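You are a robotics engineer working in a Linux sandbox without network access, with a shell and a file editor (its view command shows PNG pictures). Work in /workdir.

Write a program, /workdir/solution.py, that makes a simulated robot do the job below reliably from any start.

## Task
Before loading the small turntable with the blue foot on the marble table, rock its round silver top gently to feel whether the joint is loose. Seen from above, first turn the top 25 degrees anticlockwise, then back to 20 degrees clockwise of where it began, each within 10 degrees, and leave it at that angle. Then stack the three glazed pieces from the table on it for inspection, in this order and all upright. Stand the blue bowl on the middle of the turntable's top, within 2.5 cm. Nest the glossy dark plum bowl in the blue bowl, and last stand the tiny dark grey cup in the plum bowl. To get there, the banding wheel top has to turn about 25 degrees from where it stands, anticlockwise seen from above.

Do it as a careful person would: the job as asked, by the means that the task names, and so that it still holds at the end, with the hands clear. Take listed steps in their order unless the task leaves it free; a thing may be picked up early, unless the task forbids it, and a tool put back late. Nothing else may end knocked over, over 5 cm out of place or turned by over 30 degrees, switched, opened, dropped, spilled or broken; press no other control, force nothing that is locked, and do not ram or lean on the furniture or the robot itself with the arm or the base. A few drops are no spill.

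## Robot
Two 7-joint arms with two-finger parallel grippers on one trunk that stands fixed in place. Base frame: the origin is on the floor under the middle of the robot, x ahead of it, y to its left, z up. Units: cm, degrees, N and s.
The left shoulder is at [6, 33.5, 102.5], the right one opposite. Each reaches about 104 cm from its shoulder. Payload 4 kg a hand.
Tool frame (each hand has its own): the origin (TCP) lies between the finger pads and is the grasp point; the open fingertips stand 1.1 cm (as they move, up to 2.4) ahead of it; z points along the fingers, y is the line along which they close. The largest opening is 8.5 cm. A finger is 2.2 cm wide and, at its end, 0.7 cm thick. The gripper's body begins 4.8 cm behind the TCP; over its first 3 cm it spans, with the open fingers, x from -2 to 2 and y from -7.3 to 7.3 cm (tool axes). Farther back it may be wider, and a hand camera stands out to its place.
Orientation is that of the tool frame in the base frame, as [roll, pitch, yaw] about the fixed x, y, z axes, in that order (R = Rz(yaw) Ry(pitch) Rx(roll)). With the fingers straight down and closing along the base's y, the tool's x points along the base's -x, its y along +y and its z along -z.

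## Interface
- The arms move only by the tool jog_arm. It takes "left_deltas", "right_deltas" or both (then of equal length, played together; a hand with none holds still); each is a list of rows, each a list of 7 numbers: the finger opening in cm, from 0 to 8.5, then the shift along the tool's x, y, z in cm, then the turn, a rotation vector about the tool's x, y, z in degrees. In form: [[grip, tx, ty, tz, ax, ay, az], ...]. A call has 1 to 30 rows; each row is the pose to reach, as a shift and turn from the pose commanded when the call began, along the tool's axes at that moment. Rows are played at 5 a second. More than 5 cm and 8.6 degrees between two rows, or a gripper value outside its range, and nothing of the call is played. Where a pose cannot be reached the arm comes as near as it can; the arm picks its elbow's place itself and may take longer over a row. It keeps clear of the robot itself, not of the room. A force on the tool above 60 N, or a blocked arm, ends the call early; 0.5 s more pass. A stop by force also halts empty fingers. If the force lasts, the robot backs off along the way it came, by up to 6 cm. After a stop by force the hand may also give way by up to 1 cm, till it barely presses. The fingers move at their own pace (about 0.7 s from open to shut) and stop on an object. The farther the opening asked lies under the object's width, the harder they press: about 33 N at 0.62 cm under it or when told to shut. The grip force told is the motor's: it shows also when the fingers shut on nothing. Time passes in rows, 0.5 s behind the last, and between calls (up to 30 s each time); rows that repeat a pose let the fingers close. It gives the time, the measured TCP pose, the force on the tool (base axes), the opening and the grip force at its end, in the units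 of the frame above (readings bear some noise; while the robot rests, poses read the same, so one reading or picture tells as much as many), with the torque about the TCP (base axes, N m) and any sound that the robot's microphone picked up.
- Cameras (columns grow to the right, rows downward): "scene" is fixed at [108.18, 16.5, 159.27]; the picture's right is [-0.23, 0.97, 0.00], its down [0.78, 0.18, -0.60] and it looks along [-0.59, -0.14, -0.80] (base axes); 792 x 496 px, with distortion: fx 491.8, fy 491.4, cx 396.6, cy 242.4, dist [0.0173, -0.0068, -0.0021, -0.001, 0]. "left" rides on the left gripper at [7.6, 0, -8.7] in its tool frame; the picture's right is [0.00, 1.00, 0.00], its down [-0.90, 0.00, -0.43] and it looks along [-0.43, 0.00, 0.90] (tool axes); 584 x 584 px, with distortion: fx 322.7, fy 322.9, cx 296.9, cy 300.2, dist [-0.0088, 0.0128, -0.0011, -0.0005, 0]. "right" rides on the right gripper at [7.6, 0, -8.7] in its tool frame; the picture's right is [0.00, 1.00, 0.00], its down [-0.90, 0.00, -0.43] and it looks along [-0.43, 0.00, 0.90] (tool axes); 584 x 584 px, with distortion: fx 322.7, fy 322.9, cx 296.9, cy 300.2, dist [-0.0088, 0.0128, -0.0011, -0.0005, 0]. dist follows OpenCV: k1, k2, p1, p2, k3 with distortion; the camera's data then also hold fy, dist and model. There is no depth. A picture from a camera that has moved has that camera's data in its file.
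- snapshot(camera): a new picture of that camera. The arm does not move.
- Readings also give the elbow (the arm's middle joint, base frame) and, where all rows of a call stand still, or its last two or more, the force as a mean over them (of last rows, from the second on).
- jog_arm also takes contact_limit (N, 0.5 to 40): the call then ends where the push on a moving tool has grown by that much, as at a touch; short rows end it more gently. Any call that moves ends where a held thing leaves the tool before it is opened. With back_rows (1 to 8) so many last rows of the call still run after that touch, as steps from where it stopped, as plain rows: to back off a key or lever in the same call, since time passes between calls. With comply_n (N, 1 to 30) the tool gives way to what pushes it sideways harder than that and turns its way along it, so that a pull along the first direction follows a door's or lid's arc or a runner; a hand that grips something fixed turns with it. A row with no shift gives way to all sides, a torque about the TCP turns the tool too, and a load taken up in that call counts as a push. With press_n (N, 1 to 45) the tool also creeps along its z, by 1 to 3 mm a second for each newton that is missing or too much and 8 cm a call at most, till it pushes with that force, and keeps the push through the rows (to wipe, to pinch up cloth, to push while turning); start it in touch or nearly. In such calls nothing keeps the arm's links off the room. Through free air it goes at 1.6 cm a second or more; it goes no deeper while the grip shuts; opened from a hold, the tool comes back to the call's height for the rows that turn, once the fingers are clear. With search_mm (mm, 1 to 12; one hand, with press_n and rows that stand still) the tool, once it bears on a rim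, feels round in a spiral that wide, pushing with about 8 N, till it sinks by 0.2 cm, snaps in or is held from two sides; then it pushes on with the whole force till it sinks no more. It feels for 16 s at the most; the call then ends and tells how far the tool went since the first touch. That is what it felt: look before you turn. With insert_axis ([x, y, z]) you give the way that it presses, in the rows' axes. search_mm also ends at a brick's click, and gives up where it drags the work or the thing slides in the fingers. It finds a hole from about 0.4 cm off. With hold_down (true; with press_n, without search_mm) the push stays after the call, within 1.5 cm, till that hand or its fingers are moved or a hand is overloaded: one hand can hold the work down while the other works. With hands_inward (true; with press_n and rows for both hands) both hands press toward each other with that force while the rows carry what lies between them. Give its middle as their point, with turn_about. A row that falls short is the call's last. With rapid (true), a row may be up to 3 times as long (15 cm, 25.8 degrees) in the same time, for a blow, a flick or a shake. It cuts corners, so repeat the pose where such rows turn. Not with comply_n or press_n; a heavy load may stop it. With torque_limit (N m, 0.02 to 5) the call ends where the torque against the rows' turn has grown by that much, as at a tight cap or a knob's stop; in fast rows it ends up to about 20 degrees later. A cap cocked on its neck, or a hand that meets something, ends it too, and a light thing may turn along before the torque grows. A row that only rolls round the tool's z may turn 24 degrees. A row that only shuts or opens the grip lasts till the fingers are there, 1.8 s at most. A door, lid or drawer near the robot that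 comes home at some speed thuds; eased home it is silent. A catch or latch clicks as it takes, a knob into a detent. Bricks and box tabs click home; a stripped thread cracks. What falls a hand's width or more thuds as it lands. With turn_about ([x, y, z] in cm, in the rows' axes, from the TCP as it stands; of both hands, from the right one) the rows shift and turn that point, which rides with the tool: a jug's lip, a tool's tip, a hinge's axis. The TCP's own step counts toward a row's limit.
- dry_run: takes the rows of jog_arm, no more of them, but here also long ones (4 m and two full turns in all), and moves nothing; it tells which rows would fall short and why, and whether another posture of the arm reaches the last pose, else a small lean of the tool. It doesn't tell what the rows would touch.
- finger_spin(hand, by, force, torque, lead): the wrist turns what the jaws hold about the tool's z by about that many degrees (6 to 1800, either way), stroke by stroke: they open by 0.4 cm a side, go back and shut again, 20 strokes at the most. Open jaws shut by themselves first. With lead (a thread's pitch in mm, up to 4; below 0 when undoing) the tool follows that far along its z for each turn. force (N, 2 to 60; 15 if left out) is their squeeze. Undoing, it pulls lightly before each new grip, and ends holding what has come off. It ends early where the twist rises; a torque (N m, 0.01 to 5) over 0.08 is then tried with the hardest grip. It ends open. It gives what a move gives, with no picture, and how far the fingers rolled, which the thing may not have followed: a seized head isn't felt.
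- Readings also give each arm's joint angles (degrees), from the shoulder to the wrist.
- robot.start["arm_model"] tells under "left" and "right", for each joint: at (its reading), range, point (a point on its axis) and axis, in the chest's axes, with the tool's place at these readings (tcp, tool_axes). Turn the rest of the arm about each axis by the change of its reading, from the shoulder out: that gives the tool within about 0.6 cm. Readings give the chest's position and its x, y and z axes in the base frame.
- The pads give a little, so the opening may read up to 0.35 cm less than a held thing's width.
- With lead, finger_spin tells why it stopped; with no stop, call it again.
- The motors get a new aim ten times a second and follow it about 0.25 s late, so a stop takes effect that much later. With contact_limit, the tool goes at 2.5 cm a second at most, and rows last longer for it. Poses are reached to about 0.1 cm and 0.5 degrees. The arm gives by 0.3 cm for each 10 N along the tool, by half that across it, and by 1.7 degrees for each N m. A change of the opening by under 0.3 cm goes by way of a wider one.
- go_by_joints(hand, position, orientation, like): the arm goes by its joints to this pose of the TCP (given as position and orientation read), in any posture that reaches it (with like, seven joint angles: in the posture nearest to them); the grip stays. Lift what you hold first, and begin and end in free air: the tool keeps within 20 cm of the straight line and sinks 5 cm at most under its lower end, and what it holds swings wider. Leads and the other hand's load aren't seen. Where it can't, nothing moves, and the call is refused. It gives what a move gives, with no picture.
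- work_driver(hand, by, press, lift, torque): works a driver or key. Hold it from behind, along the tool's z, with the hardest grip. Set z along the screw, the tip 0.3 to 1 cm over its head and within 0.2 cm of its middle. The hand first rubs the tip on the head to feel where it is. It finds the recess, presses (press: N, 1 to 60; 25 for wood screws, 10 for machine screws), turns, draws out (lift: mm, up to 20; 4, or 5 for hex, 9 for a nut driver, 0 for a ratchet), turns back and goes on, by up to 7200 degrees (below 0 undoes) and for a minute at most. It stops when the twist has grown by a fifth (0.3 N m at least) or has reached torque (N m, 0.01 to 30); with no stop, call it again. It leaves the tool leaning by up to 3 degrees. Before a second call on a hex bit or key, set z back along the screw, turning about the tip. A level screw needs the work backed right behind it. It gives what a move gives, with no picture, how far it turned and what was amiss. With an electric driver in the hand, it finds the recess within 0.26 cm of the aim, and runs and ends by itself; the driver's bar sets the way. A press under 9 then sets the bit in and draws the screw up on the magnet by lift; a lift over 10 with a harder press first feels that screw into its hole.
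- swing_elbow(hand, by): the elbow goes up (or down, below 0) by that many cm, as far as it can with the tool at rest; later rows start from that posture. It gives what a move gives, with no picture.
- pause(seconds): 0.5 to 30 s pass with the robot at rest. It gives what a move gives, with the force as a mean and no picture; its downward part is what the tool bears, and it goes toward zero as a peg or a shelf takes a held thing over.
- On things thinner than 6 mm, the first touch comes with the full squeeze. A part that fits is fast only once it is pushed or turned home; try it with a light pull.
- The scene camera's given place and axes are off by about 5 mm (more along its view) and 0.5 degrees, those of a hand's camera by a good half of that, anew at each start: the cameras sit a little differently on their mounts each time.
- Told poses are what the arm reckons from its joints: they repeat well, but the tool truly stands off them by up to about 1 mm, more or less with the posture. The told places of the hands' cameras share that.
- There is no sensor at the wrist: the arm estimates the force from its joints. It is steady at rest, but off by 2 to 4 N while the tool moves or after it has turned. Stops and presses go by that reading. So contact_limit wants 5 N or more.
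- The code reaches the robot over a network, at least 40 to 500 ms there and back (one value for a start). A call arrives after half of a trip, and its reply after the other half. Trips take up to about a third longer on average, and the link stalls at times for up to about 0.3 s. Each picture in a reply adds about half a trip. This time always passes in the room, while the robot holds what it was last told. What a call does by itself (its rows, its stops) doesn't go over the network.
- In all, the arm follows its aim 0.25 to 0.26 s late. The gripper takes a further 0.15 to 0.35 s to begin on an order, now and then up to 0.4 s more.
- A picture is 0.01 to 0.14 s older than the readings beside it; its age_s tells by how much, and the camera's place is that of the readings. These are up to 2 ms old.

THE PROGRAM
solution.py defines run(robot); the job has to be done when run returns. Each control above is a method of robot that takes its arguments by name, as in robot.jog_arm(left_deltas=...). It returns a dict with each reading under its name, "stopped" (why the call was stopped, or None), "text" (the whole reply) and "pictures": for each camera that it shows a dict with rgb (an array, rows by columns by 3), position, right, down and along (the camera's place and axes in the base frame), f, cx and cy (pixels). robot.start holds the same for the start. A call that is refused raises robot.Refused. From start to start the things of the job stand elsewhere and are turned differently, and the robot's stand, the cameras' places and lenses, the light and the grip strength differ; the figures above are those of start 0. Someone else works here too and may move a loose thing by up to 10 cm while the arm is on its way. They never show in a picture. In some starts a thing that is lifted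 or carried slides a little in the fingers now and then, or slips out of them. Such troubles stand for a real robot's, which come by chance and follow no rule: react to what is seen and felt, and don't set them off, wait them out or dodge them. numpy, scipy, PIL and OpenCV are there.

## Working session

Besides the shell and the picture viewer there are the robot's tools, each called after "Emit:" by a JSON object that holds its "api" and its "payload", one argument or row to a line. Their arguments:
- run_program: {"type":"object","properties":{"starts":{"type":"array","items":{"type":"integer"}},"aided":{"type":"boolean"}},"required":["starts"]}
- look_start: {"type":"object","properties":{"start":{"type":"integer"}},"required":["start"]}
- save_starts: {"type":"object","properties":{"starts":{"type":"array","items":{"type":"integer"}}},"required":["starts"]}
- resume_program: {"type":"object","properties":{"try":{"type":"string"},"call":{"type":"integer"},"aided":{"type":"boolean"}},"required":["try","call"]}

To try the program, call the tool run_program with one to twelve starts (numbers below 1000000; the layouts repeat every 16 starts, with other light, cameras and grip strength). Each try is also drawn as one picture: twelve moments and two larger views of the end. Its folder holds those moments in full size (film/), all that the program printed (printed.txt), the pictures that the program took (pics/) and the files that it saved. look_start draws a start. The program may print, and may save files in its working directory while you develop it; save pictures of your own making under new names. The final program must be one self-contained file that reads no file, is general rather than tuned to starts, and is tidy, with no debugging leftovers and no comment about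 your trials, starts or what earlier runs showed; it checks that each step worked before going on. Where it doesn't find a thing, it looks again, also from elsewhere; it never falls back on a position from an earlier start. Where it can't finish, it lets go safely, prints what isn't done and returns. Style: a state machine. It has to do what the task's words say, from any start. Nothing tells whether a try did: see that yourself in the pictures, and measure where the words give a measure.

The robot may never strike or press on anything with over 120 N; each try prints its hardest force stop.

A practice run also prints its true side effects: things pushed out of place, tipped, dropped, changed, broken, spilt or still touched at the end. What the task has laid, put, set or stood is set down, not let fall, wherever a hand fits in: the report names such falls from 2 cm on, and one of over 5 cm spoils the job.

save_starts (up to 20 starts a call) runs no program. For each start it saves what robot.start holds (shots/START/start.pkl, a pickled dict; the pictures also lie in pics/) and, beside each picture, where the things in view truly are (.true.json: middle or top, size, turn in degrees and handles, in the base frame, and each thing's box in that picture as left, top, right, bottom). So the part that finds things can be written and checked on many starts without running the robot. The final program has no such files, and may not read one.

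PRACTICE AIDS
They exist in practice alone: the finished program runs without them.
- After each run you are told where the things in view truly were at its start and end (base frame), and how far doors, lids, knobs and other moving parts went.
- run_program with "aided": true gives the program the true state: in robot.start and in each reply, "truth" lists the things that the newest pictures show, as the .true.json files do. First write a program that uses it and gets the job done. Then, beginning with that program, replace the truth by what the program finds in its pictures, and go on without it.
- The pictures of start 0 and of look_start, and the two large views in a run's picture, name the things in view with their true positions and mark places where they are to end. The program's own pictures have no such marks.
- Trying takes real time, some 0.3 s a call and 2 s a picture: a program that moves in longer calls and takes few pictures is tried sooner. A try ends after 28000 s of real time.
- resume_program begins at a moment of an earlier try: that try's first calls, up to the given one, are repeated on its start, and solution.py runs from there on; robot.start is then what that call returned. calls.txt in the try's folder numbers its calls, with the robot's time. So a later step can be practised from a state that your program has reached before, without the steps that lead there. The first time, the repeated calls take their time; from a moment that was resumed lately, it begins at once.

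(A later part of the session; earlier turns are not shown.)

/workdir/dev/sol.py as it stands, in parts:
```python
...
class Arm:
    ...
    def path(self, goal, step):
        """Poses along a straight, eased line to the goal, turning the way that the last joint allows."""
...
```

View /workdir/runs/042_start317/film.png

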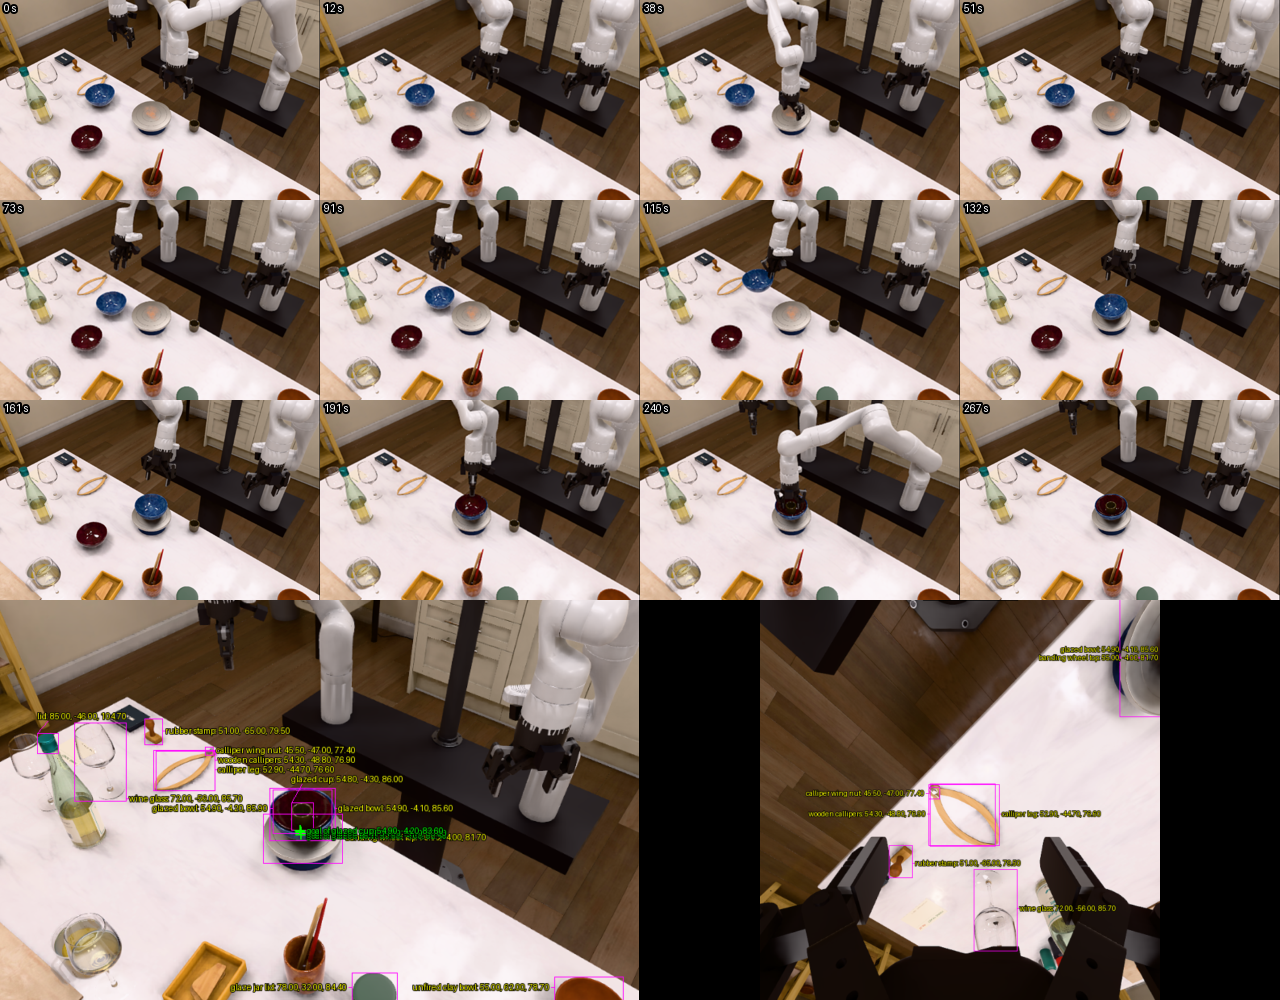

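```bash
cd /workdir && cut -c1-230 runs/042_start317/calls.txt | sed -n 28,90p
```

```text
28 61.2 s jog_arm
29 61.3 s snapshot
30 64.0 s jog_arm
31 65.3 s jog_arm
32 65.4 s snapshot
33 69.4 s jog_arm
34 69.5 s snapshot
35 73.2 s jog_arm
36 75.8 s jog_arm
37 75.8 s snapshot
38 79.5 s jog_arm
39 79.6 s snapshot
40 81.4 s jog_arm
41 83.2 s jog_arm
42 83.2 s snapshot
43 85.5 s jog_arm
44 87.3 s jog_arm
45 89.8 s jog_arm
46 90.8 s jog_arm
47 95.2 s jog_arm
48 95.3 s snapshot
49 95.5 s snapshot
50 98.2 s jog_arm
51 98.3 s snapshot
52 102.6 s jog_arm
53 105.2 s jog_arm
54 105.3 s snapshot
55 108.7 s jog_arm
56 108.8 s snapshot
57 110.6 s jog_arm
58 112.4 s jog_arm
59 112.5 s snapshot
60 114.5 s jog_arm
61 114.6 s snapshot
62 119.1 s jog_arm
63 119.2 s snapshot
64 120.8 s jog_arm
65 120.9 s snapshot
66 123.0 s jog_arm
67 124.8 s jog_arm
68 127.3 s jog_arm
69 128.7 s jog_arm
70 131.7 s jog_arm
71 131.8 s snapshot
72 132.0 s snapshot
73 135.6 s jog_arm
74 135.7 s snapshot
75 139.1 s jog_arm
76 141.5 s jog_arm
77 141.6 s snapshot
78 145.2 s jog_arm
79 145.3 s snapshot
80 147.1 s jog_arm
81 148.9 s jog_arm
82 149.0 s snapshot
83 151.0 s jog_arm
84 152.6 s jog_arm
85 155.1 s jog_arm
86 156.3 s jog_arm
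87 160.5 s jog_arm
88 160.6 s snapshot
89 160.8 s snapshot
90 164.3 s jog_arm
```

View /workdir/runs/042_start321/film.png

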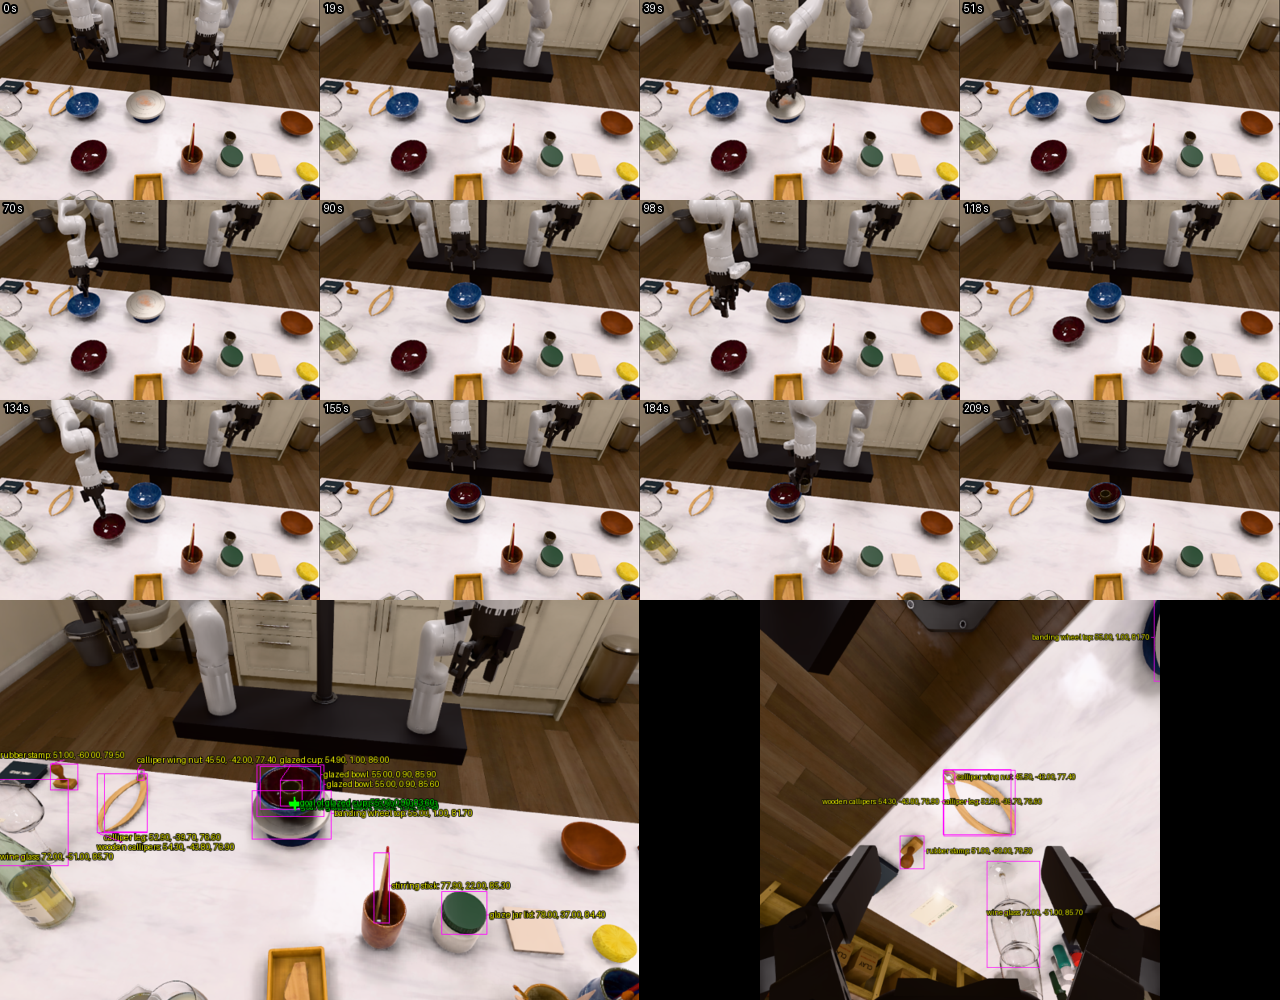

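```bash
cd /workdir && ls runs/042_start317/pics | grep -v json | tr '\n' ' '; echo; ls runs/042_start321/pics | grep -v json | tr '\n' ' '; echo; grep -n "^class \|^def \|^    def " solution.py | sed -n 60,160p
```

```text
000_left.png 000_right.png 000_scene.png 004_scene.png 006_right.png 009_right.png 019_right.png 031_right.png 032_scene.png 034_right.png 038_right.png 042_scene.png 044_right.png 048_right.png 051_right.png 054_right.png 062_right.png 063_scene.png 065_right.png 069_right.png 072_right.png 075_right.png 078_right.png 080_right.png 083_right.png 090_right.png 091_scene.png 093_right.png 097_right.png 099_right.png 103_right.png 110_right.png 111_scene.png 113_right.png 117_right.png 119_right.png 122_right.png 125_right.png 127_right.png 129_right.png 136_right.png 137_right.png 138_scene.png 141_left.png 145_left.png 147_left.png 150_left.png 152_left.png 155_left.png 157_left.png 165_left.png 174_left.png 
000_left.png 000_right.png 000_scene.png 003_scene.png 005_left.png 008_left.png 018_left.png 030_left.png 031_scene.png 035_right.png 039_right.png 041_right.png 045_right.png 047_right.png 050_right.png 052_right.png 060_right.png 061_scene.png 063_right.png 067_right.png 070_right.png 073_right.png 076_right.png 080_right.png 081_scene.png 083_right.png 087_right.png 089_right.png 093_right.png 095_right.png 098_right.png 100_right.png 107_right.png 108_right.png 109_scene.png 112_left.png 116_left.png 118_left.png 122_left.png 124_left.png 128_left.png 130_left.png 138_left.png 
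508:    def overlap(a, b):
519:def camera_offset(view, position, rotation, opening):
525:    def model(offset):
550:class Snag(Exception):
554:def facing(camera_bearing, pointing=-UP):
560:def attitude(rotation):
566:def shifted(tool, shift):
570:def backed(tool, distance):
574:def overhead(tool):
578:def to_base(points, tool):
582:def pose_in_tool(pose, tool):
586:def pose_in_base(pose, tool):
590:class Arm:
593:    def __init__(self, robot, readings, name):
601:    def call(self, control, **arguments):
606:    def reading(self, key):
610:    def tool(self):
615:    def opening(self):
619:    def mirrored(self):
624:    def to_wrist(self, tool):
627:    def roll(self, tool):
631:    def strain(self, tool):
638:    def cramped(self, tool):
642:    def within_reach(self, tool):
648:    def jog(self, rows, **options):
653:    def path(self, goal, step):
670:    def follow(self, poses, **options):
681:    def travel(self, poses):
686:    def move(self, goal, step=BRISK):
690:    def move_near(self, goal, step=BRISK):
694:    def feel(self, goal, step, force, leeway):
705:    def unwind(self):
713:    def set_grip(self, opening):
717:    def calibrate(self, picture):
724:    def look(self):
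732:    def hide_in(self, view):
766:class Use(Enum):
774:def fallen_holds(pose):
782:def standing_holds(name, pose):
798:def nested_holds(holds):
805:def hand_points(opening):
813:def clearance(points, cylinders):
820:class Clutter:
823:    def __init__(self, views, wheel, cup):
836:    def risk(self, points):
842:def choose_grasp(arms, name, pose, cylinders, clutter):
868:def easiest_hold(arm, held, foot, axes, crowding=lambda points: 0.0):
870:    def cost(tool):
880:def spare_place(view, name, near, arm, cylinders):
912:class State(Enum):
928:class Job:
931:    def __init__(self, robot):
948:    def run(self):
960:    def find_wheel(self):
972:    def inspect(self):
996:    def turn_wheel(self):
1017:    def find_piece(self):
1035:    def study_fallen_cup(self):
1048:    def approach(self):
1061:    def pick_up(self):
1073:    def lift(self):
1087:    def carry(self):
1095:    def set_down(self):
1118:    def put_back(self):
1130:    def recover(self):
1138:    def finish(self):
1156:    def strike_misfit(self, fell):
1167:    def go_for(self, pose, view):
1176:    def piece(self):
1181:    def aim(self):
1184:    def seat(self):
1188:    def summit(self):
1192:    def rise_needed(self, tool):
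1197:    def obstacles(self):
1203:    def nearer_arm(self, place):
1206:    def holding(self):
1209:    def undone(self):
1222:    def look_at_scene(self):
1227:    def on_table(self, places):
1231:    def viewpoints(self):
1236:    def roll_to_smear(self):
1243:    def viewing(self, place, stance, roll=EASY_ROLL):
1249:    def sight(self, place, tool):
1253:    def clear_views(self, place, stance):
1258:    def look_from_above(self, place):
1263:    def read_wheel(self, view):
1278:    def read_seat(self, view):
1292:    def read_hold(self, view):
1301:    def follow_piece(self):
1321:    def check_grip(self):
1325:    def let_go(self):
1329:    def placing(self, foot, axis):
1335:    def over_target(self, gap):
1338:    def aside(self):
1353:    def nesting(self):
1367:    def back_off(self, then):
1376:    def take(self, arm):
1382:    def park(self, arm):
1390:def run(robot):
```

```bash
cd /workdir && cat dev/p3_job.py | sed -n 1,700p | grep -v "^\s*$" | cut -c1-150 | sed -n 150,560p
```

```text
        self.arm.grip = self.grasp.jaws.ready
        self.arm.move_near(overhead(backed(self.grasp.tool, LEAD_IN)))
        self.arm.unwind()
        self.arm.move(backed(self.grasp.tool, LEAD_IN), STEADY)
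        return State.PICK_UP if self.follow_piece() else self.back_off(State.FIND_PIECE)
    def pick_up(self):
        """Lower the fingers round the piece, look once more, grip it and lift it."""
        arm, name = self.arm, self.piece
        arm.feel(self.grasp.tool, SLOW, force=8, leeway=0.7 if name == "cup" else 0.4)
        if not self.follow_piece():
            return self.back_off(State.FIND_PIECE)
        arm.set_grip(self.grasp.jaws.squeeze)
        self.held = pose_in_tool(self.loose[name], arm.tool)
        self.check_grip()
        arm.move_near(shifted(arm.tool, UP * 2.0), SLOW)
        return State.LIFT
    def lift(self):
        """Raise the piece till it is seen to hang higher than the stack, however it sits in the fingers."""
        arm = self.arm
        for _ in range(4):
            self.read_hold(arm.look())
            if arm.opening < self.grasp.jaws.firm:
                self.hitch = "the piece slid half out of the fingers"
                return State.PUT_BACK
            rise = self.rise_needed(arm.tool)
            if rise < 1.0:
                return State.CARRY
            arm.move_near(shifted(arm.tool, UP * rise), STEADY)
        raise Snag("the piece does not rise with the hand")
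    def carry(self):
        """Carry the piece over its seat, or to a roomy place where the grasp does not suit the stack."""
        arm = self.arm
        goal = easiest_hold(arm, self.held, self.seat(), [UP]) if self.grasp.use is Use.STACK else self.aside()
        self.target = pose_in_base(self.held, goal)
        arm.move_near(shifted(goal, UP * self.rise_needed(goal)), STEADY)
        return State.SET_DOWN
    def set_down(self):
        """Level the piece, centre it over its place, lower it and let go."""
        arm, name, stacking = self.arm, self.piece, self.grasp.use is Use.STACK
        view = arm.look()
        self.read_hold(view)
        if stacking:
            if not self.read_seat(view):
                self.hitch = "the place for the next piece was not where it had been"
                return State.PUT_BACK
            self.target = Pose(self.seat(), UP)
        arm.move(self.over_target(1.5 if name == "blue" else 3.0), 2 * SLOW)
        self.read_hold(arm.look())
        if name == "cup":
            arm.feel(self.over_target(-0.6), CREEP, force=5, leeway=1.6)
        elif name == "plum" and stacking:
            arm.feel(self.nesting(), 2 * CREEP, force=8, leeway=0.4)
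        else:
            arm.feel(self.over_target(0.1), 2 * CREEP, force=8, leeway=0.7)
        self.let_go()
        if stacking:
            self.stack[name] = self.target
        return self.back_off(State.INSPECT if stacking else State.FIND_PIECE)
    def put_back(self):
        """Set the held piece down where it was taken from."""
        arm, origin = self.arm, self.grasp.tool
        if span(arm.tool.position, origin.position) > 3.0:
            arm.move_near(shifted(arm.tool, UP * max(self.rise_needed(arm.tool), 0.0)), STEADY)
            arm.move_near(shifted(origin, UP * self.rise_needed(origin)), STEADY)
        if arm.tool.position[2] > origin.position[2] + 6.0:
            arm.move_near(shifted(origin, UP * 6.0), STEADY)
        arm.feel(origin, SLOW, force=6, leeway=5.0)
        self.let_go()
        return self.back_off(State.FIND_WHEEL)
    def recover(self):
        """After a snag, go on with a piece that is still held; else get clear and take stock."""
        if self.holding():
            return State.PUT_BACK if self.arm.mirrored else State.LIFT
        if self.held:
            self.let_go()
        return self.back_off(State.FIND_WHEEL if self.wheel is None or self.arm.mirrored else State.INSPECT)
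    def finish(self):
        """Put back what is still held, take the hands clear, and tell how the job stands."""
        try:
            if self.holding():
                self.put_back()
            self.back_off(State.FINISH)
            for arm in self.arms:
                self.park(arm)
        except self.troubles as trouble:
            print(f"Not done: take the hands clear ({trouble}).")
        undone = self.undone()
        for duty in undone:
            print(f"Not done: {duty}.")
        if not undone:
            print(f"Done: the top was rocked and stands at {self.angle:+.0f} degrees, with the pieces stacked on it.")
        elif self.hitch:
            print(f"The last trouble was that {self.hitch}.")
    def strike_misfit(self, fell):
        """Strike a piece off the stack that is off the middle, or fell there; gives its pose, if any."""
        if self.piece == "plum" and (fell or span(self.stack["blue"].foot, self.wheel) > CENTRE_SLACK):
            return self.stack.pop("blue")
        if self.piece is None and fell:
            return Pose(mouth("cup", self.stack.pop("cup")) - UP * height("cup"), UP)
        if self.piece == "cup":
            fit = cup_at([self.arm.look()], self.seat())
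            return fit.pose if fit.support > CUP_CONFIRMED else None
        return None
    def go_for(self, pose, view):
        """Note how the next piece rests and what is around it; gives the state that deals with that."""
        self.loose[self.piece] = pose
        self.clutter = Clutter([self.scene, view], self.wheel, self.loose.get("cup"))
        return State.STUDY_FALLEN_CUP if fallen(pose) else State.APPROACH
    # ---- what is known
    @property
    def piece(self):
        """The next piece to go on the stack, if any."""
        return next((name for name in PIECES if name not in self.stack), None)
    @property
    def aim(self):
        return self.aims[0] if self.aims else ROCKING[-1]
    def seat(self):
        """Where the next piece's foot belongs."""
        return floor(list(self.stack.values())[-1]) if self.stack else self.wheel
    def summit(self):
        """The height of the wheel with its load."""
        return max([self.wheel[2]] + [placed(shell(name, 12), pose)[:, 2].max() for name, pose in self.stack.items()])
    def rise_needed(self, tool):
        """How much higher than in that pose the tool must be to carry its piece over the stack."""
        body = placed(shell(self.piece, 24), pose_in_base(self.held, tool))
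        return self.summit() + HEADROOM - body[:, 2].min()
    def obstacles(self):
        """The wheel and the pieces, all but the next one."""
        pieces = [Cylinder(waist(name, pose) + UP * height(name) / 2, radius(name) + 0.2)
                  for name, pose in {**self.loose, **self.stack}.items() if name != self.piece]
        return pieces if self.wheel is None else pieces + [Cylinder(self.wheel, WHEEL_RADIUS)]
    def nearer_arm(self, place):
        return min(self.arms, key=lambda arm: span(place, arm.shoulder))
    def holding(self):
        return self.held is not None and self.arm.opening > self.grasp.jaws.squeeze + 0.12
    def undone(self):
        duties = [f"turn the top to {aim:+.0f} degrees" for aim in self.aims]
        if not self.aims and self.angle is None:
            duties.append("confirm that the top has kept its angle")
        elif not self.aims and abs(self.angle - ROCKING[-1]) > ANGLE_LIMIT:
            duties.append(f"leave the top at {ROCKING[-1]:+.0f} degrees")
        if "blue" in self.stack and span(self.stack["blue"].foot, self.wheel) > CENTRE_LIMIT:
            duties.append(DUTY["blue"])
        return duties + [DUTY[name] for name in PIECES
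                         if name not in self.stack or lean(self.stack[name].axis) > MOST_LEAN]
    # ---- looking
    def look_at_scene(self):
        self.scene = View(self.arm.call("snapshot", camera="scene")["pictures"]["scene"])
        for arm in self.arms:
            arm.hide_in(self.scene)
    def on_table(self, places):
        table = cv2.dilate(self.scene.tabletop(), np.ones((9, 9), np.uint8))
        return [place for place in places if self.scene.at(table, flat(place) + UP * TABLE_Z)[0] > 0.5]
    def viewpoints(self):
        """Places whose views together cover the work area, the nearest first."""
        places = grid((55.0, 80.0), (-25.0, 25.0), 25.0, TABLE_Z)
        return sorted(places, key=lambda place: span(place, self.arm.tool.position))
    def roll_to_smear(self):
        """The wrist's roll that brings the camera nearest to the side on which the smear shows."""
        if self.first_smear is None or self.aims:
            return EASY_ROLL
        roll = self.arm.side * (bearing(self.wheel - self.arm.shoulder) - smear_lobe(self.first_smear) - self.aim)
        return float(np.clip(roll % 360.0, 90.0, 160.0))
    def viewing(self, place, stance, roll=EASY_ROLL):
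        """A tool pose whose camera sees the place aslant, ahead of the fingers."""
        side = bearing(place - self.arm.shoulder) - self.arm.side * roll
        position = flat(place) + stance.aside * heading(side) + UP * (TABLE_Z + stance.over_table)
        return self.arm.within_reach(Tool(position, facing(side, tipped(side + 180.0, stance.slant))))
    def sight(self, place, tool):
        """By how much the line from the tool's camera to the place clears what stands around."""
        return clearance(np.linspace(place, to_base(HAND_CAMERA, tool), 20)[2:], self.obstacles())
    def clear_views(self, place, stance):
        """Tool poses that see the place from all round; hindered and cramped ones come last."""
        tools = [self.viewing(place, stance, roll) for roll in ROLLS_AROUND]
        return sorted(tools, key=lambda tool: float(self.arm.cramped(tool)) - min(self.sight(place, tool), 3.0))
    def look_from_above(self, place):
        self.take(self.nearer_arm(place))
        self.arm.move(self.clear_views(place, HIGH)[0])
        return self.arm.look()
    def read_wheel(self, view):
        """Note what the picture shows of the top's middle, angle and load; tells whether the middle was found."""
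        stack = find_stack(view, self.wheel)
        if len(stack) > len(self.stack):
            self.stack = stack
        for name, pose in self.stack.items():
            view.hide(placed(shell(name, 36), pose), margin=3)
        middle = fit_rings(view, self.wheel, 1.5)
        if middle is not None and self.angle is None:
            self.wheel = middle
            smear = read_smear(view, middle)
            self.first_smear = self.first_smear or smear
            self.angle = smear_turn(self.first_smear, smear)
        return middle is not None
    def read_seat(self, view):
        """Find what the held piece is to stand on, in a picture that shows both; tells whether it is there."""
        view.hide(placed(shell(self.piece, 36), pose_in_base(self.held, self.arm.tool)), margin=4)
        if self.stack:
            name, pose = list(self.stack.items())[-1]
            fit = fit_piece(view, name, pose)
            found = fit.support > 0.45 and fit.seen > 0.15
            self.stack[name] = fit.pose if found else pose
        else:
            middle = fit_rings(view, self.wheel, 1.5)
            found = middle is not None
            self.wheel = middle if found else self.wheel
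        return found
    def read_hold(self, view):
        """Note how the piece now sits in the fingers."""
        self.check_grip()
        name, tool = self.piece, self.arm.tool
        prior = CUP_IN_HAND if name == "cup" else BOWL_IN_HAND
        fit = fit_piece(view, name, pose_in_base(self.held, tool), prior, backed(tool, -1.5).position, tool.rotation)
        if fit.support > 0.5 and fit.seen > 0.15 and not fallen(self.loose[name]):
            self.held = pose_in_tool(fit.pose, tool)
    def follow_piece(self):
        """Look at the piece again; tells whether it stands about where the grasp expects it.
        Where the stack hides it from the camera, the last look counts, and the grip will tell.
        """
        name, before = self.piece, self.loose[self.piece]
        view = self.arm.look()
        prior = ATILT if lean(before.axis) > 0.0 else ON_A_LEVEL
        fit = match_cup(view, before) if fallen(before) else fit_piece(view, name, before, prior)
        if fit.support < (CUP_CONFIRMED if fallen(before) else 0.35):
            return self.sight(mouth(name, before), self.arm.tool) < 0.6
        shift = mouth(name, fit.pose) - mouth(name, before)
        if np.linalg.norm(shift) > 0.8:
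            return False
        self.loose[name] = fit.pose
        self.grasp = self.grasp._replace(tool=shifted(self.grasp.tool, shift))
        return True
    # ---- small moves
    def check_grip(self):
        if not self.holding():
            raise Snag("the piece is not in the fingers")
    def let_go(self):
        self.held = None
        self.arm.set_grip(self.grasp.jaws.release)
    def placing(self, foot, axis):
        """The tool pose nearest the present one that has the held piece along that axis with its foot there."""
        rotation = self.arm.tool.rotation
        rotation = turn(swing(rotation @ self.held.axis, axis)) @ rotation
        return Tool(foot - rotation @ self.held.foot, rotation)
    def over_target(self, gap):
        return self.placing(self.target.foot + UP * gap, self.target.axis)
    def aside(self):
        """The tool pose in which to stand the piece at a roomy place, or lay it there with its mouth in reach."""
        def crowding(points):
            return 20 * ramp(clearance(points, self.obstacles()), 2.5, 0.0) + 500 * self.clutter.risk(points)
        arm = self.arm
        near = flat(arm.tool.position) + UP * TABLE_Z
        place = spare_place(self.scene, self.piece, near, arm, self.obstacles())
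        if place is None:
            raise Snag("there is no room to take a better hold of the piece")
        if self.grasp.use is Use.STAND_ASIDE:
            return easiest_hold(arm, self.held, place, [UP], crowding)
        axes = [lying(bearing(arm.shoulder - place) - arm.side * outward) for outward in (30, 60, 90)]
        return easiest_hold(arm, self.held, resting("cup", place, axes[1]).foot, axes, crowding)
    def nesting(self):
        """The tool pose in which to let go of the plum bowl.
        No finger fits between the bowls, so the outer one stays just over the blue rim while the far side
        dips. The foot swings toward the hand as the bowl settles, so it starts a little beyond the middle.
        """
        inward = unit(flat(self.target.foot - self.arm.tool.position))
        for dip in np.radians(range(5)):
            goal = self.placing(self.target.foot + 0.2 * inward, unit(UP + dip * inward))
            drop = self.summit() + 0.12 - to_base(hand_points(self.grasp.jaws.release), goal)[:, 2].min()
            if drop <= 1.5:
                break
        return shifted(goal, UP * max(drop, 0.2))
    def back_off(self, then):
        """Draw the empty hand out along its fingers, and raise it over everything around."""
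        arm = self.arm
        if arm.tool.position[2] < FREE_Z - 2.0:
            arm.move(backed(arm.tool, 3.5), SLOW)
            arm.move_near(overhead(arm.tool))
        arm.grip = WIDE_OPEN
        return then
    def take(self, arm):
        """Work on with this arm, with the other out of its way."""
        if arm is not self.arm:
            self.park(self.arm)
        self.arm = arm
    def park(self, arm):
        arm.grip = WIDE_OPEN
        rest = Tool(np.array([43.0, 36.0 * arm.side, TABLE_Z + 34.0]), facing(-135.0 * arm.side))
        if span(arm.tool.position, rest.position) > 0.5:
            arm.move(rest)
        arm.unwind()
def run(robot):
    Job(robot).run()
```

```bash
cd /workdir && python - <<'E'
from PIL import Image, ImageDraw
import glob,os
def sheet(run, lo, hi, out, cols=7, w=230):
    fs=[f for f in sorted(glob.glob(f'runs/{run}/pics/*.png')) if lo<=int(os.path.basename(f)[:3])<=hi]
    rows=(len(fs)+cols-1)//cols
    S=Image.new('RGB',(cols*w,rows*w))
    for i,f in enumerate(fs):
        im=Image.open(f).convert('RGB'); im.thumbnail((w,w))
        ImageDraw.Draw(im).text((3,3),os.path.basename(f),fill=(255,0,0))
        S.paste(im,((i%cols)*w,(i//cols)*w))
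    S.save(out)
sheet('042_start317',32,137,'/tmp/s317.png',cols=8,w=200)
sheet('042_start321',61,107,'/tmp/s321.png',cols=8,w=200)
E
```

```text
(no output)
```

View /tmp/s317.png

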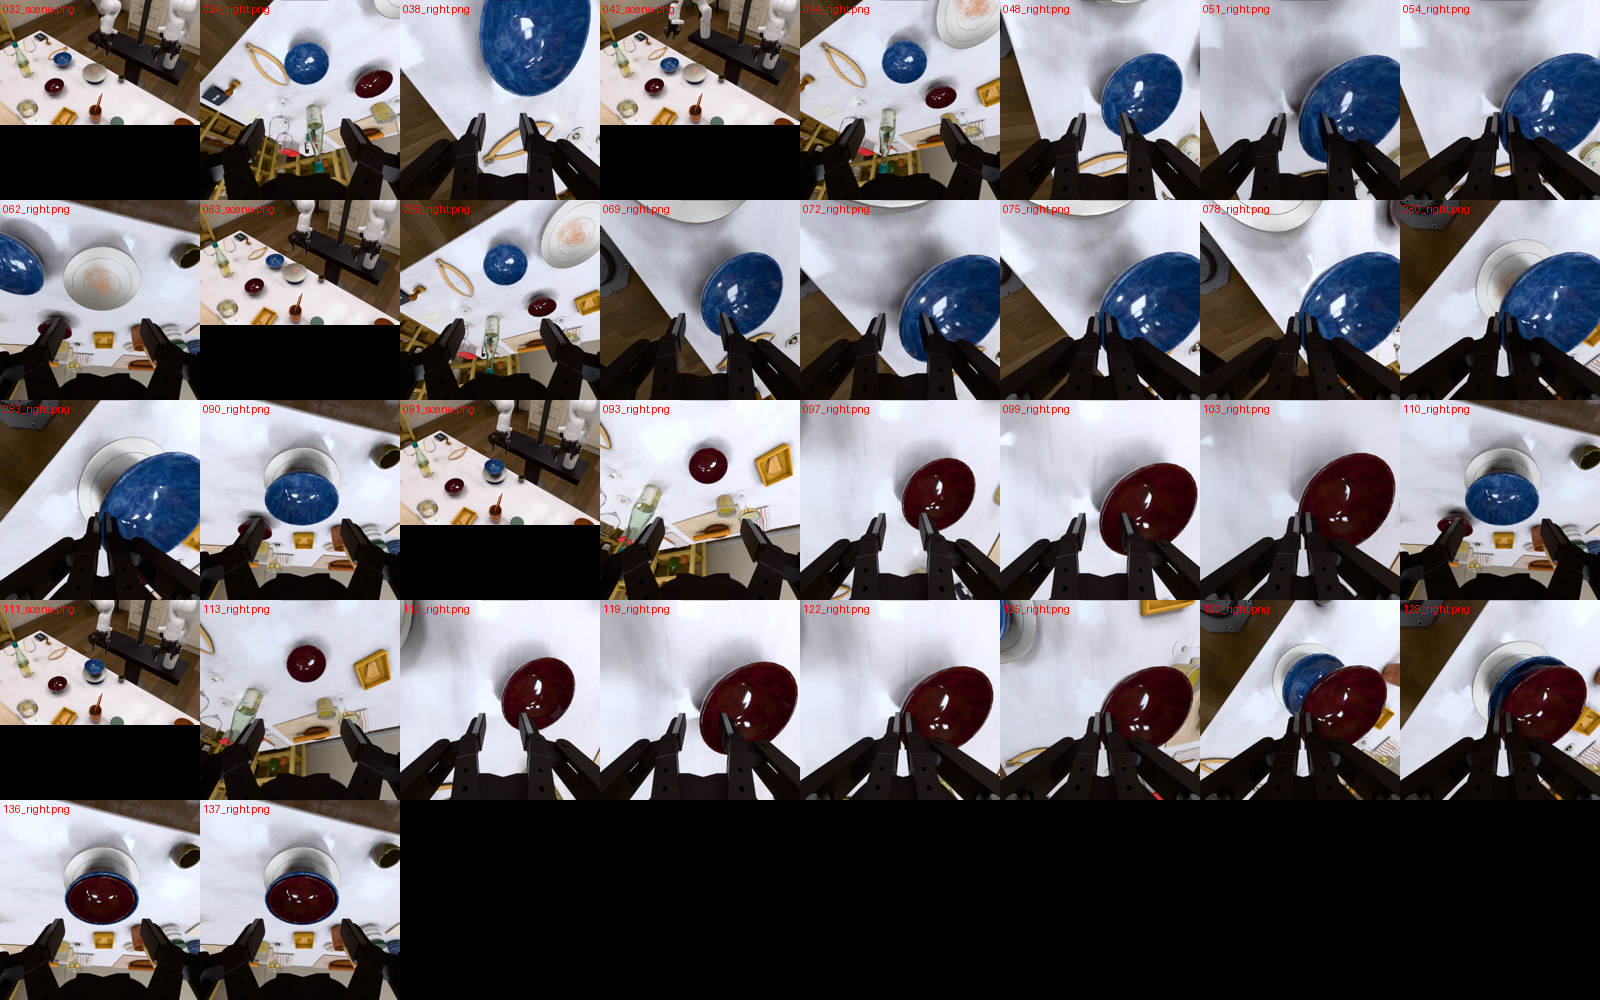

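View /tmp/s321.png

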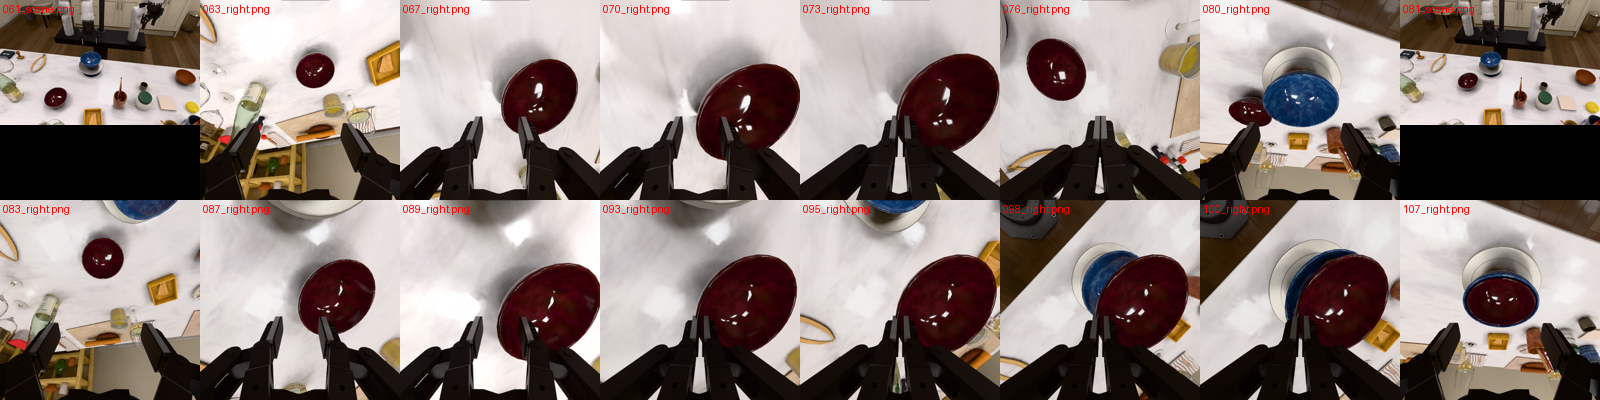

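```bash
cd /workdir && for d in runs/042_start*; do echo "$d calls=$(grep -c . $d/calls.txt) scene=$(ls $d/pics | grep -c 'scene.png') hand=$(ls $d/pics | grep -E -c '(left|right).png')"; done
```

```text
runs/042_start316 calls=99 scene=5 hand=31
runs/042_start317 calls=146 scene=8 hand=44
runs/042_start318 calls=99 scene=5 hand=31
runs/042_start319 calls=105 scene=6 hand=33
runs/042_start320 calls=106 scene=5 hand=33
runs/042_start321 calls=114 scene=6 hand=37
runs/042_start322 calls=98 scene=5 hand=31
runs/042_start323 calls=99 scene=5 hand=31
runs/042_start324 calls=98 scene=5 hand=31
runs/042_start325 calls=108 scene=6 hand=34
runs/042_start326 calls=105 scene=6 hand=33
runs/042_start327 calls=99 scene=5 hand=31
```

Emit:
{"api": "run_program", "payload": {
  "starts": [328,329,330,331]
}}

```text
start 328: the program ran to its end; ended at 209 s after 106 calls; force stops 0; side effects: none; picture: runs/043_start328/film.png
truly, at the start (base frame, cm): banding wheel top middle [60.0, 6.0, 81.7], turned to 90.0 degrees (shut 0.0, open 360.0); glazed bowl middle [65.7, -26.5, 79.1], turned -96.0 degrees; banding wheel plate top [60.0, 6.0, 82.4], turned 180.0 degrees; glazed bowl middle [85.1, -4.4, 78.8], turned -41.0 degrees; glazed bowl top [65.7, -26.5, 76.6], turned -96.0 degrees; glazed cup middle [66.0, 32.1, 78.3], turned -3.0 degrees; plum bowl top [85.1, -4.4, 76.6], turned -41.0 degrees; calliper wing nut middle [50.5, -37.0, 77.4], turned to 0.0 degrees (shut 0.0, open 180.0); calliper leg middle [57.9, -34.7, 76.6], turned to 0.0 degrees (shut 0.0, open 60.0); wooden callipers middle [59.3, -38.8, 76.9], turned 180.0 degrees; banding wheel middle [60.0, 6.0, 78.1], turned 90.0 degrees; wine glass middle [77.0, -46.0, 85.7], turned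 180.0 degrees; rubber stamp middle [56.0, -55.0, 79.5], turned -90.0 degrees; lid middle [90.0, -36.0, 104.7], turned -100.0 degrees
truly, at the end (base frame, cm): banding wheel top middle [60.0, 6.0, 81.7], turned to 71.4 degrees (shut 0.0, open 360.0); glazed bowl middle [60.1, 5.9, 85.6], turned -49.0 degrees; banding wheel plate top [60.0, 6.0, 82.4], turned 161.0 degrees; glazed bowl middle [60.1, 6.0, 85.9], turned -7.0 degrees; glazed bowl top [60.1, 5.9, 83.0], turned -49.0 degrees; glazed cup middle [60.3, 6.0, 86.0], turned -29.0 degrees; plum bowl top [60.1, 5.9, 83.6], turned -7.0 degrees; calliper wing nut middle [50.5, -37.0, 77.4], turned to 0.0 degrees (shut 0.0, open 180.0); calliper leg middle [57.9, -34.7, 76.6], turned to 0.0 degrees (shut 0.0, open 60.0); wooden callipers middle [59.3, -38.8, 76.9], turned 180.0 degrees; rubber stamp middle [56.0, -55.0, 79.5], turned -90.0 degrees; wine glass middle [77.0, -46.0, 85.7], turned 180.0 degrees
truly, parts that move: banding wheel top turns from 0 (shut) to 360 (open) degrees: 90 at the start, 69.8 to 115.1 on the way, 71.4 at the end; calliper wing nut turns from 0 (shut) to 180 (open) degrees: 0 at the start, 0 to 0 on the way, 0 at the end; calliper leg turns from 0 (shut) to 60 (open) degrees: 0 at the start, 0 to 0 on the way, 0 at the end
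Done: the top was rocked and stands at -20 degrees, with the pieces stacked on it.

start 329: the program ran to its end; ended at 186 s after 100 calls; force stops 0; side effects: none; picture: runs/043_start329/film.png
truly, at the start (base frame, cm): banding wheel top middle [60.0, 1.0, 81.7], turned to 90.0 degrees (shut 0.0, open 360.0); glazed bowl middle [75.6, -31.7, 79.1], turned -88.0 degrees; banding wheel plate top [60.0, 1.0, 82.4], turned 180.0 degrees; glazed bowl middle [80.0, -8.5, 78.8], turned -42.0 degrees; glazed bowl top [75.6, -31.7, 76.6], turned -88.0 degrees; glazed cup middle [76.0, 12.3, 78.3], turned -156.0 degrees; plum bowl top [80.0, -8.5, 76.6], turned -42.0 degrees; banding wheel middle [60.0, 1.0, 78.1], turned 90.0 degrees; calliper wing nut middle [50.5, -42.0, 77.4], turned to 0.0 degrees (shut 0.0, open 180.0); calliper leg middle [57.9, -39.7, 76.6], turned to 0.0 degrees (shut 0.0, open 60.0); wooden callipers middle [59.3, -43.8, 76.9], turned -180.0 degrees
truly, at the end (base frame, cm): banding wheel top middle [60.0, 1.0, 81.7], turned to 70.5 degrees (shut 0.0, open 360.0); glazed bowl middle [60.1, 0.9, 85.6], turned -19.0 degrees; banding wheel plate top [60.0, 1.0, 82.4], turned 161.0 degrees; glazed bowl middle [59.8, 0.7, 86.2], turned -36.0 degrees; glazed bowl top [60.1, 0.9, 83.0], turned -19.0 degrees; glazed cup middle [59.6, 0.7, 86.3], turned 104.0 degrees; plum bowl top [59.7, 0.6, 83.9], turned -36.0 degrees; calliper wing nut middle [50.5, -42.0, 77.4], turned to 0.0 degrees (shut 0.0, open 180.0); calliper leg middle [57.9, -39.7, 76.6], turned to 0.0 degrees (shut 0.0, open 60.0); wooden callipers middle [59.3, -43.8, 76.9], turned -180.0 degrees; rubber stamp middle [56.0, -60.0, 79.5], turned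 -90.0 degrees; wine glass middle [77.0, -51.0, 85.7], turned -180.0 degrees
truly, parts that move: banding wheel top turns from 0 (shut) to 360 (open) degrees: 90 at the start, 70 to 115.1 on the way, 70.5 at the end; calliper wing nut turns from 0 (shut) to 180 (open) degrees: 0 at the start, 0 to 0 on the way, 0 at the end; calliper leg turns from 0 (shut) to 60 (open) degrees: 0 at the start, 0 to 0 on the way, 0 at the end
Done: the top was rocked and stands at -21 degrees, with the pieces stacked on it.

start 330: the program ran to its end; ended at 239 s after 109 calls; force stops 0; side effects: none; picture: runs/043_start330/film.png
truly, at the start (base frame, cm): banding wheel top middle [50.0, 1.0, 81.7], turned to 90.0 degrees (shut 0.0, open 360.0); glazed bowl middle [60.0, -28.0, 79.1], turned 180.0 degrees; banding wheel plate top [50.0, 1.0, 82.4], turned 180.0 degrees; glazed bowl middle [80.1, -11.2, 78.8], turned 36.0 degrees; glazed bowl top [60.0, -28.0, 76.6], turned 180.0 degrees; glazed cup middle [45.6, 48.4, 78.3], turned 116.0 degrees; plum bowl top [80.1, -11.2, 76.6], turned 36.0 degrees; stirring stick middle [72.9, 22.0, 85.3], turned -177.0 degrees; glaze brush middle [72.1, 23.0, 85.4], turned -174.0 degrees; calliper leg middle [47.9, -39.7, 76.6], turned to 0.0 degrees (shut 0.0, open 60.0); glaze jar lid middle [73.0, 37.0, 84.4], turned -90.0 degrees; banding wheel middle [50.0, 1.0, 78.1], turned 90.0 degrees; calliper wing nut middle [40.5, -42.0, 77.4], turned to 0.0 degrees (shut 0.0, open 180.0); lid middle [80.0, -41.0, 104.7], turned -100.0 degrees; wooden callipers middle [49.3, -43.8, 76.9], turned 180.0 degrees; glaze jar middle [73.0, 37.0, 80.4], turned -90.0 degrees
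truly, at the end (base frame, cm): banding wheel top middle [50.0, 1.0, 81.7], turned to 72.7 degrees (shut 0.0, open 360.0); glazed bowl middle [50.1, 1.0, 85.6], turned -85.0 degrees; banding wheel plate top [50.0, 1.0, 82.4], turned 163.0 degrees; glazed bowl middle [49.9, 0.8, 85.9], turned 94.0 degrees; glazed bowl top [50.1, 1.0, 83.0], turned -85.0 degrees; glazed cup middle [49.5, 0.7, 86.0], turned 57.0 degrees; plum bowl top [49.9, 0.8, 83.6], turned 94.0 degrees; calliper wing nut middle [40.5, -42.0, 77.4], turned to 0.0 degrees (shut 0.0, open 180.0); calliper leg middle [47.9, -39.7, 76.6], turned to 0.0 degrees (shut 0.0, open 60.0); wooden callipers middle [49.3, -43.8, 76.9], turned 180.0 degrees; wine glass middle [67.0, -51.0, 85.7], turned 180.0 degrees; lid middle [80.0, -41.0, 104.7], turned -100.0 degrees; glaze jar lid middle [73.0, 37.0, 84.4], turned -90.0 degrees; rubber stamp middle [46.0, -60.0, 79.5], turned -90.0 degrees; stirring stick middle [72.9, 22.0, 85.3], turned -177.0 degrees; glaze brush middle [72.1, 23.0, 85.4], turned -174.0 degrees
truly, parts that move: banding wheel top turns from 0 (shut) to 360 (open) degrees: 90 at the start, 64.4 to 115.1 on the way, 72.7 at the end; calliper leg turns from 0 (shut) to 60 (open) degrees: 0 at the start, 0 to 0 on the way, 0 at the end; calliper wing nut turns from 0 (shut) to 180 (open) degrees: 0 at the start, 0 to 0 on the way, 0 at the end
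Done: the top was rocked and stands at -19 degrees, with the pieces stacked on it.

start 331: the program ran to its end; ended at 217 s after 106 calls; force stops 0; side effects: none; picture: runs/043_start331/film.png
truly, at the start (base frame, cm): banding wheel top middle [55.0, 1.0, 81.7], turned to 90.0 degrees (shut 0.0, open 360.0); glazed bowl middle [51.7, -27.9, 79.1], turned -172.0 degrees; banding wheel plate top [55.0, 1.0, 82.4], turned 180.0 degrees; glazed bowl middle [79.5, -16.0, 78.8], turned 156.0 degrees; glazed bowl top [51.7, -27.9, 76.6], turned -172.0 degrees; glazed cup middle [67.0, 4.2, 78.3], turned -83.0 degrees; plum bowl top [79.5, -16.0, 76.6], turned 156.0 degrees; banding wheel middle [55.0, 1.0, 78.1], turned 90.0 degrees; stirring stick middle [77.9, 22.0, 85.3], turned -177.0 degrees; glaze brush middle [77.1, 23.0, 85.4], turned -174.0 degrees; calliper leg middle [52.9, -39.7, 76.6], turned to 0.0 degrees (shut 0.0, open 60.0); calliper wing nut middle [45.5, -42.0, 77.4], turned to 0.0 degrees (shut 0.0, open 180.0); brush beaker middle [80.0, 23.0, 80.8], turned 180.0 degrees; wooden callipers middle [54.3, -43.8, 76.9], turned 180.0 degrees; glaze jar lid middle [78.0, 37.0, 84.4], turned -90.0 degrees; lid middle [85.0, -41.0, 104.7], turned -100.0 degrees
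truly, at the end (base frame, cm): banding wheel top middle [55.0, 1.0, 81.7], turned to 68.2 degrees (shut 0.0, open 360.0); glazed bowl middle [55.2, 0.9, 85.6], turned -145.0 degrees; banding wheel plate top [55.0, 1.0, 82.4], turned 158.0 degrees; glazed bowl middle [55.0, 0.8, 85.9], turned -147.0 degrees; glazed bowl top [55.2, 0.9, 83.0], turned -145.0 degrees; glazed cup middle [54.9, 0.5, 86.0], turned -148.0 degrees; plum bowl top [55.0, 0.8, 83.6], turned -147.0 degrees; calliper wing nut middle [45.5, -42.0, 77.4], turned to 0.0 degrees (shut 0.0, open 180.0); calliper leg middle [52.9, -39.7, 76.6], turned to 0.0 degrees (shut 0.0, open 60.0); wooden callipers middle [54.3, -43.8, 76.9], turned 180.0 degrees; wine glass middle [72.0, -51.0, 85.7], turned 180.0 degrees; rubber stamp middle [51.0, -60.0, 79.5], turned -90.0 degrees; lid middle [85.0, -41.0, 104.7], turned -100.0 degrees; glaze jar lid middle [78.0, 37.0, 84.4], turned -90.0 degrees
truly, parts that move: banding wheel top turns from 0 (shut) to 360 (open) degrees: 90 at the start, 68.2 to 114.9 on the way, 68.2 at the end; calliper leg turns from 0 (shut) to 60 (open) degrees: 0 at the start, 0 to 0 on the way, 0 at the end; calliper wing nut turns from 0 (shut) to 180 (open) degrees: 0 at the start, 0 to 0 on the way, 0 at the end
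Done: the top was rocked and stands at -23 degrees, with the pieces stacked on it.
```

```bash
cd /workdir && for d in runs/043_start*; do echo "$d calls=$(grep -c . $d/calls.txt) scene=$(ls $d/pics | grep -c 'scene.png') hand=$(ls $d/pics | grep -E -c '(left|right).png')"; done
python - <<'E'
from PIL import Image, ImageDraw
import glob,os
runs=['042_start319','042_start325','042_start326','043_start328','043_start330','043_start331']
w=170; cols=9
S=Image.new('RGB',(cols*w,len(runs)*w))
for r,run in enumerate(runs):
    fs=sorted(glob.glob(f'runs/{run}/pics/*.png'))
    idx=[i for i,f in enumerate(fs) if f.endswith('scene.png')]+[len(fs)]
    segs=[fs[a:b] for a,b in zip(idx[1:-1],idx[2:])]
    print(run,[len(s) for s in segs])
    seg=min(segs[1:],key=len)
    k=fs.index(seg[0])
    for i,f in enumerate(fs[k:k+cols]):
        im=Image.open(f).convert('RGB'); im.thumbnail((w,w))
        ImageDraw.Draw(im).text((3,3),run[-3:]+' '+os.path.basename(f),fill=(255,0,0))
        S.paste(im,(i*w,r*w))
S.save('/tmp/extra.png')
E
```

```text
runs/043_start328 calls=106 scene=6 hand=33
runs/043_start329 calls=100 scene=5 hand=31
runs/043_start330 calls=109 scene=5 hand=33
runs/043_start331 calls=106 scene=6 hand=33
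042_start319 [5, 3, 9, 10, 9]
042_start325 [5, 9, 4, 10, 9]
042_start326 [5, 9, 3, 10, 9]
043_start328 [5, 9, 10, 3, 9]
043_start330 [5, 9, 12, 9]
043_start331 [5, 3, 9, 10, 9]
```

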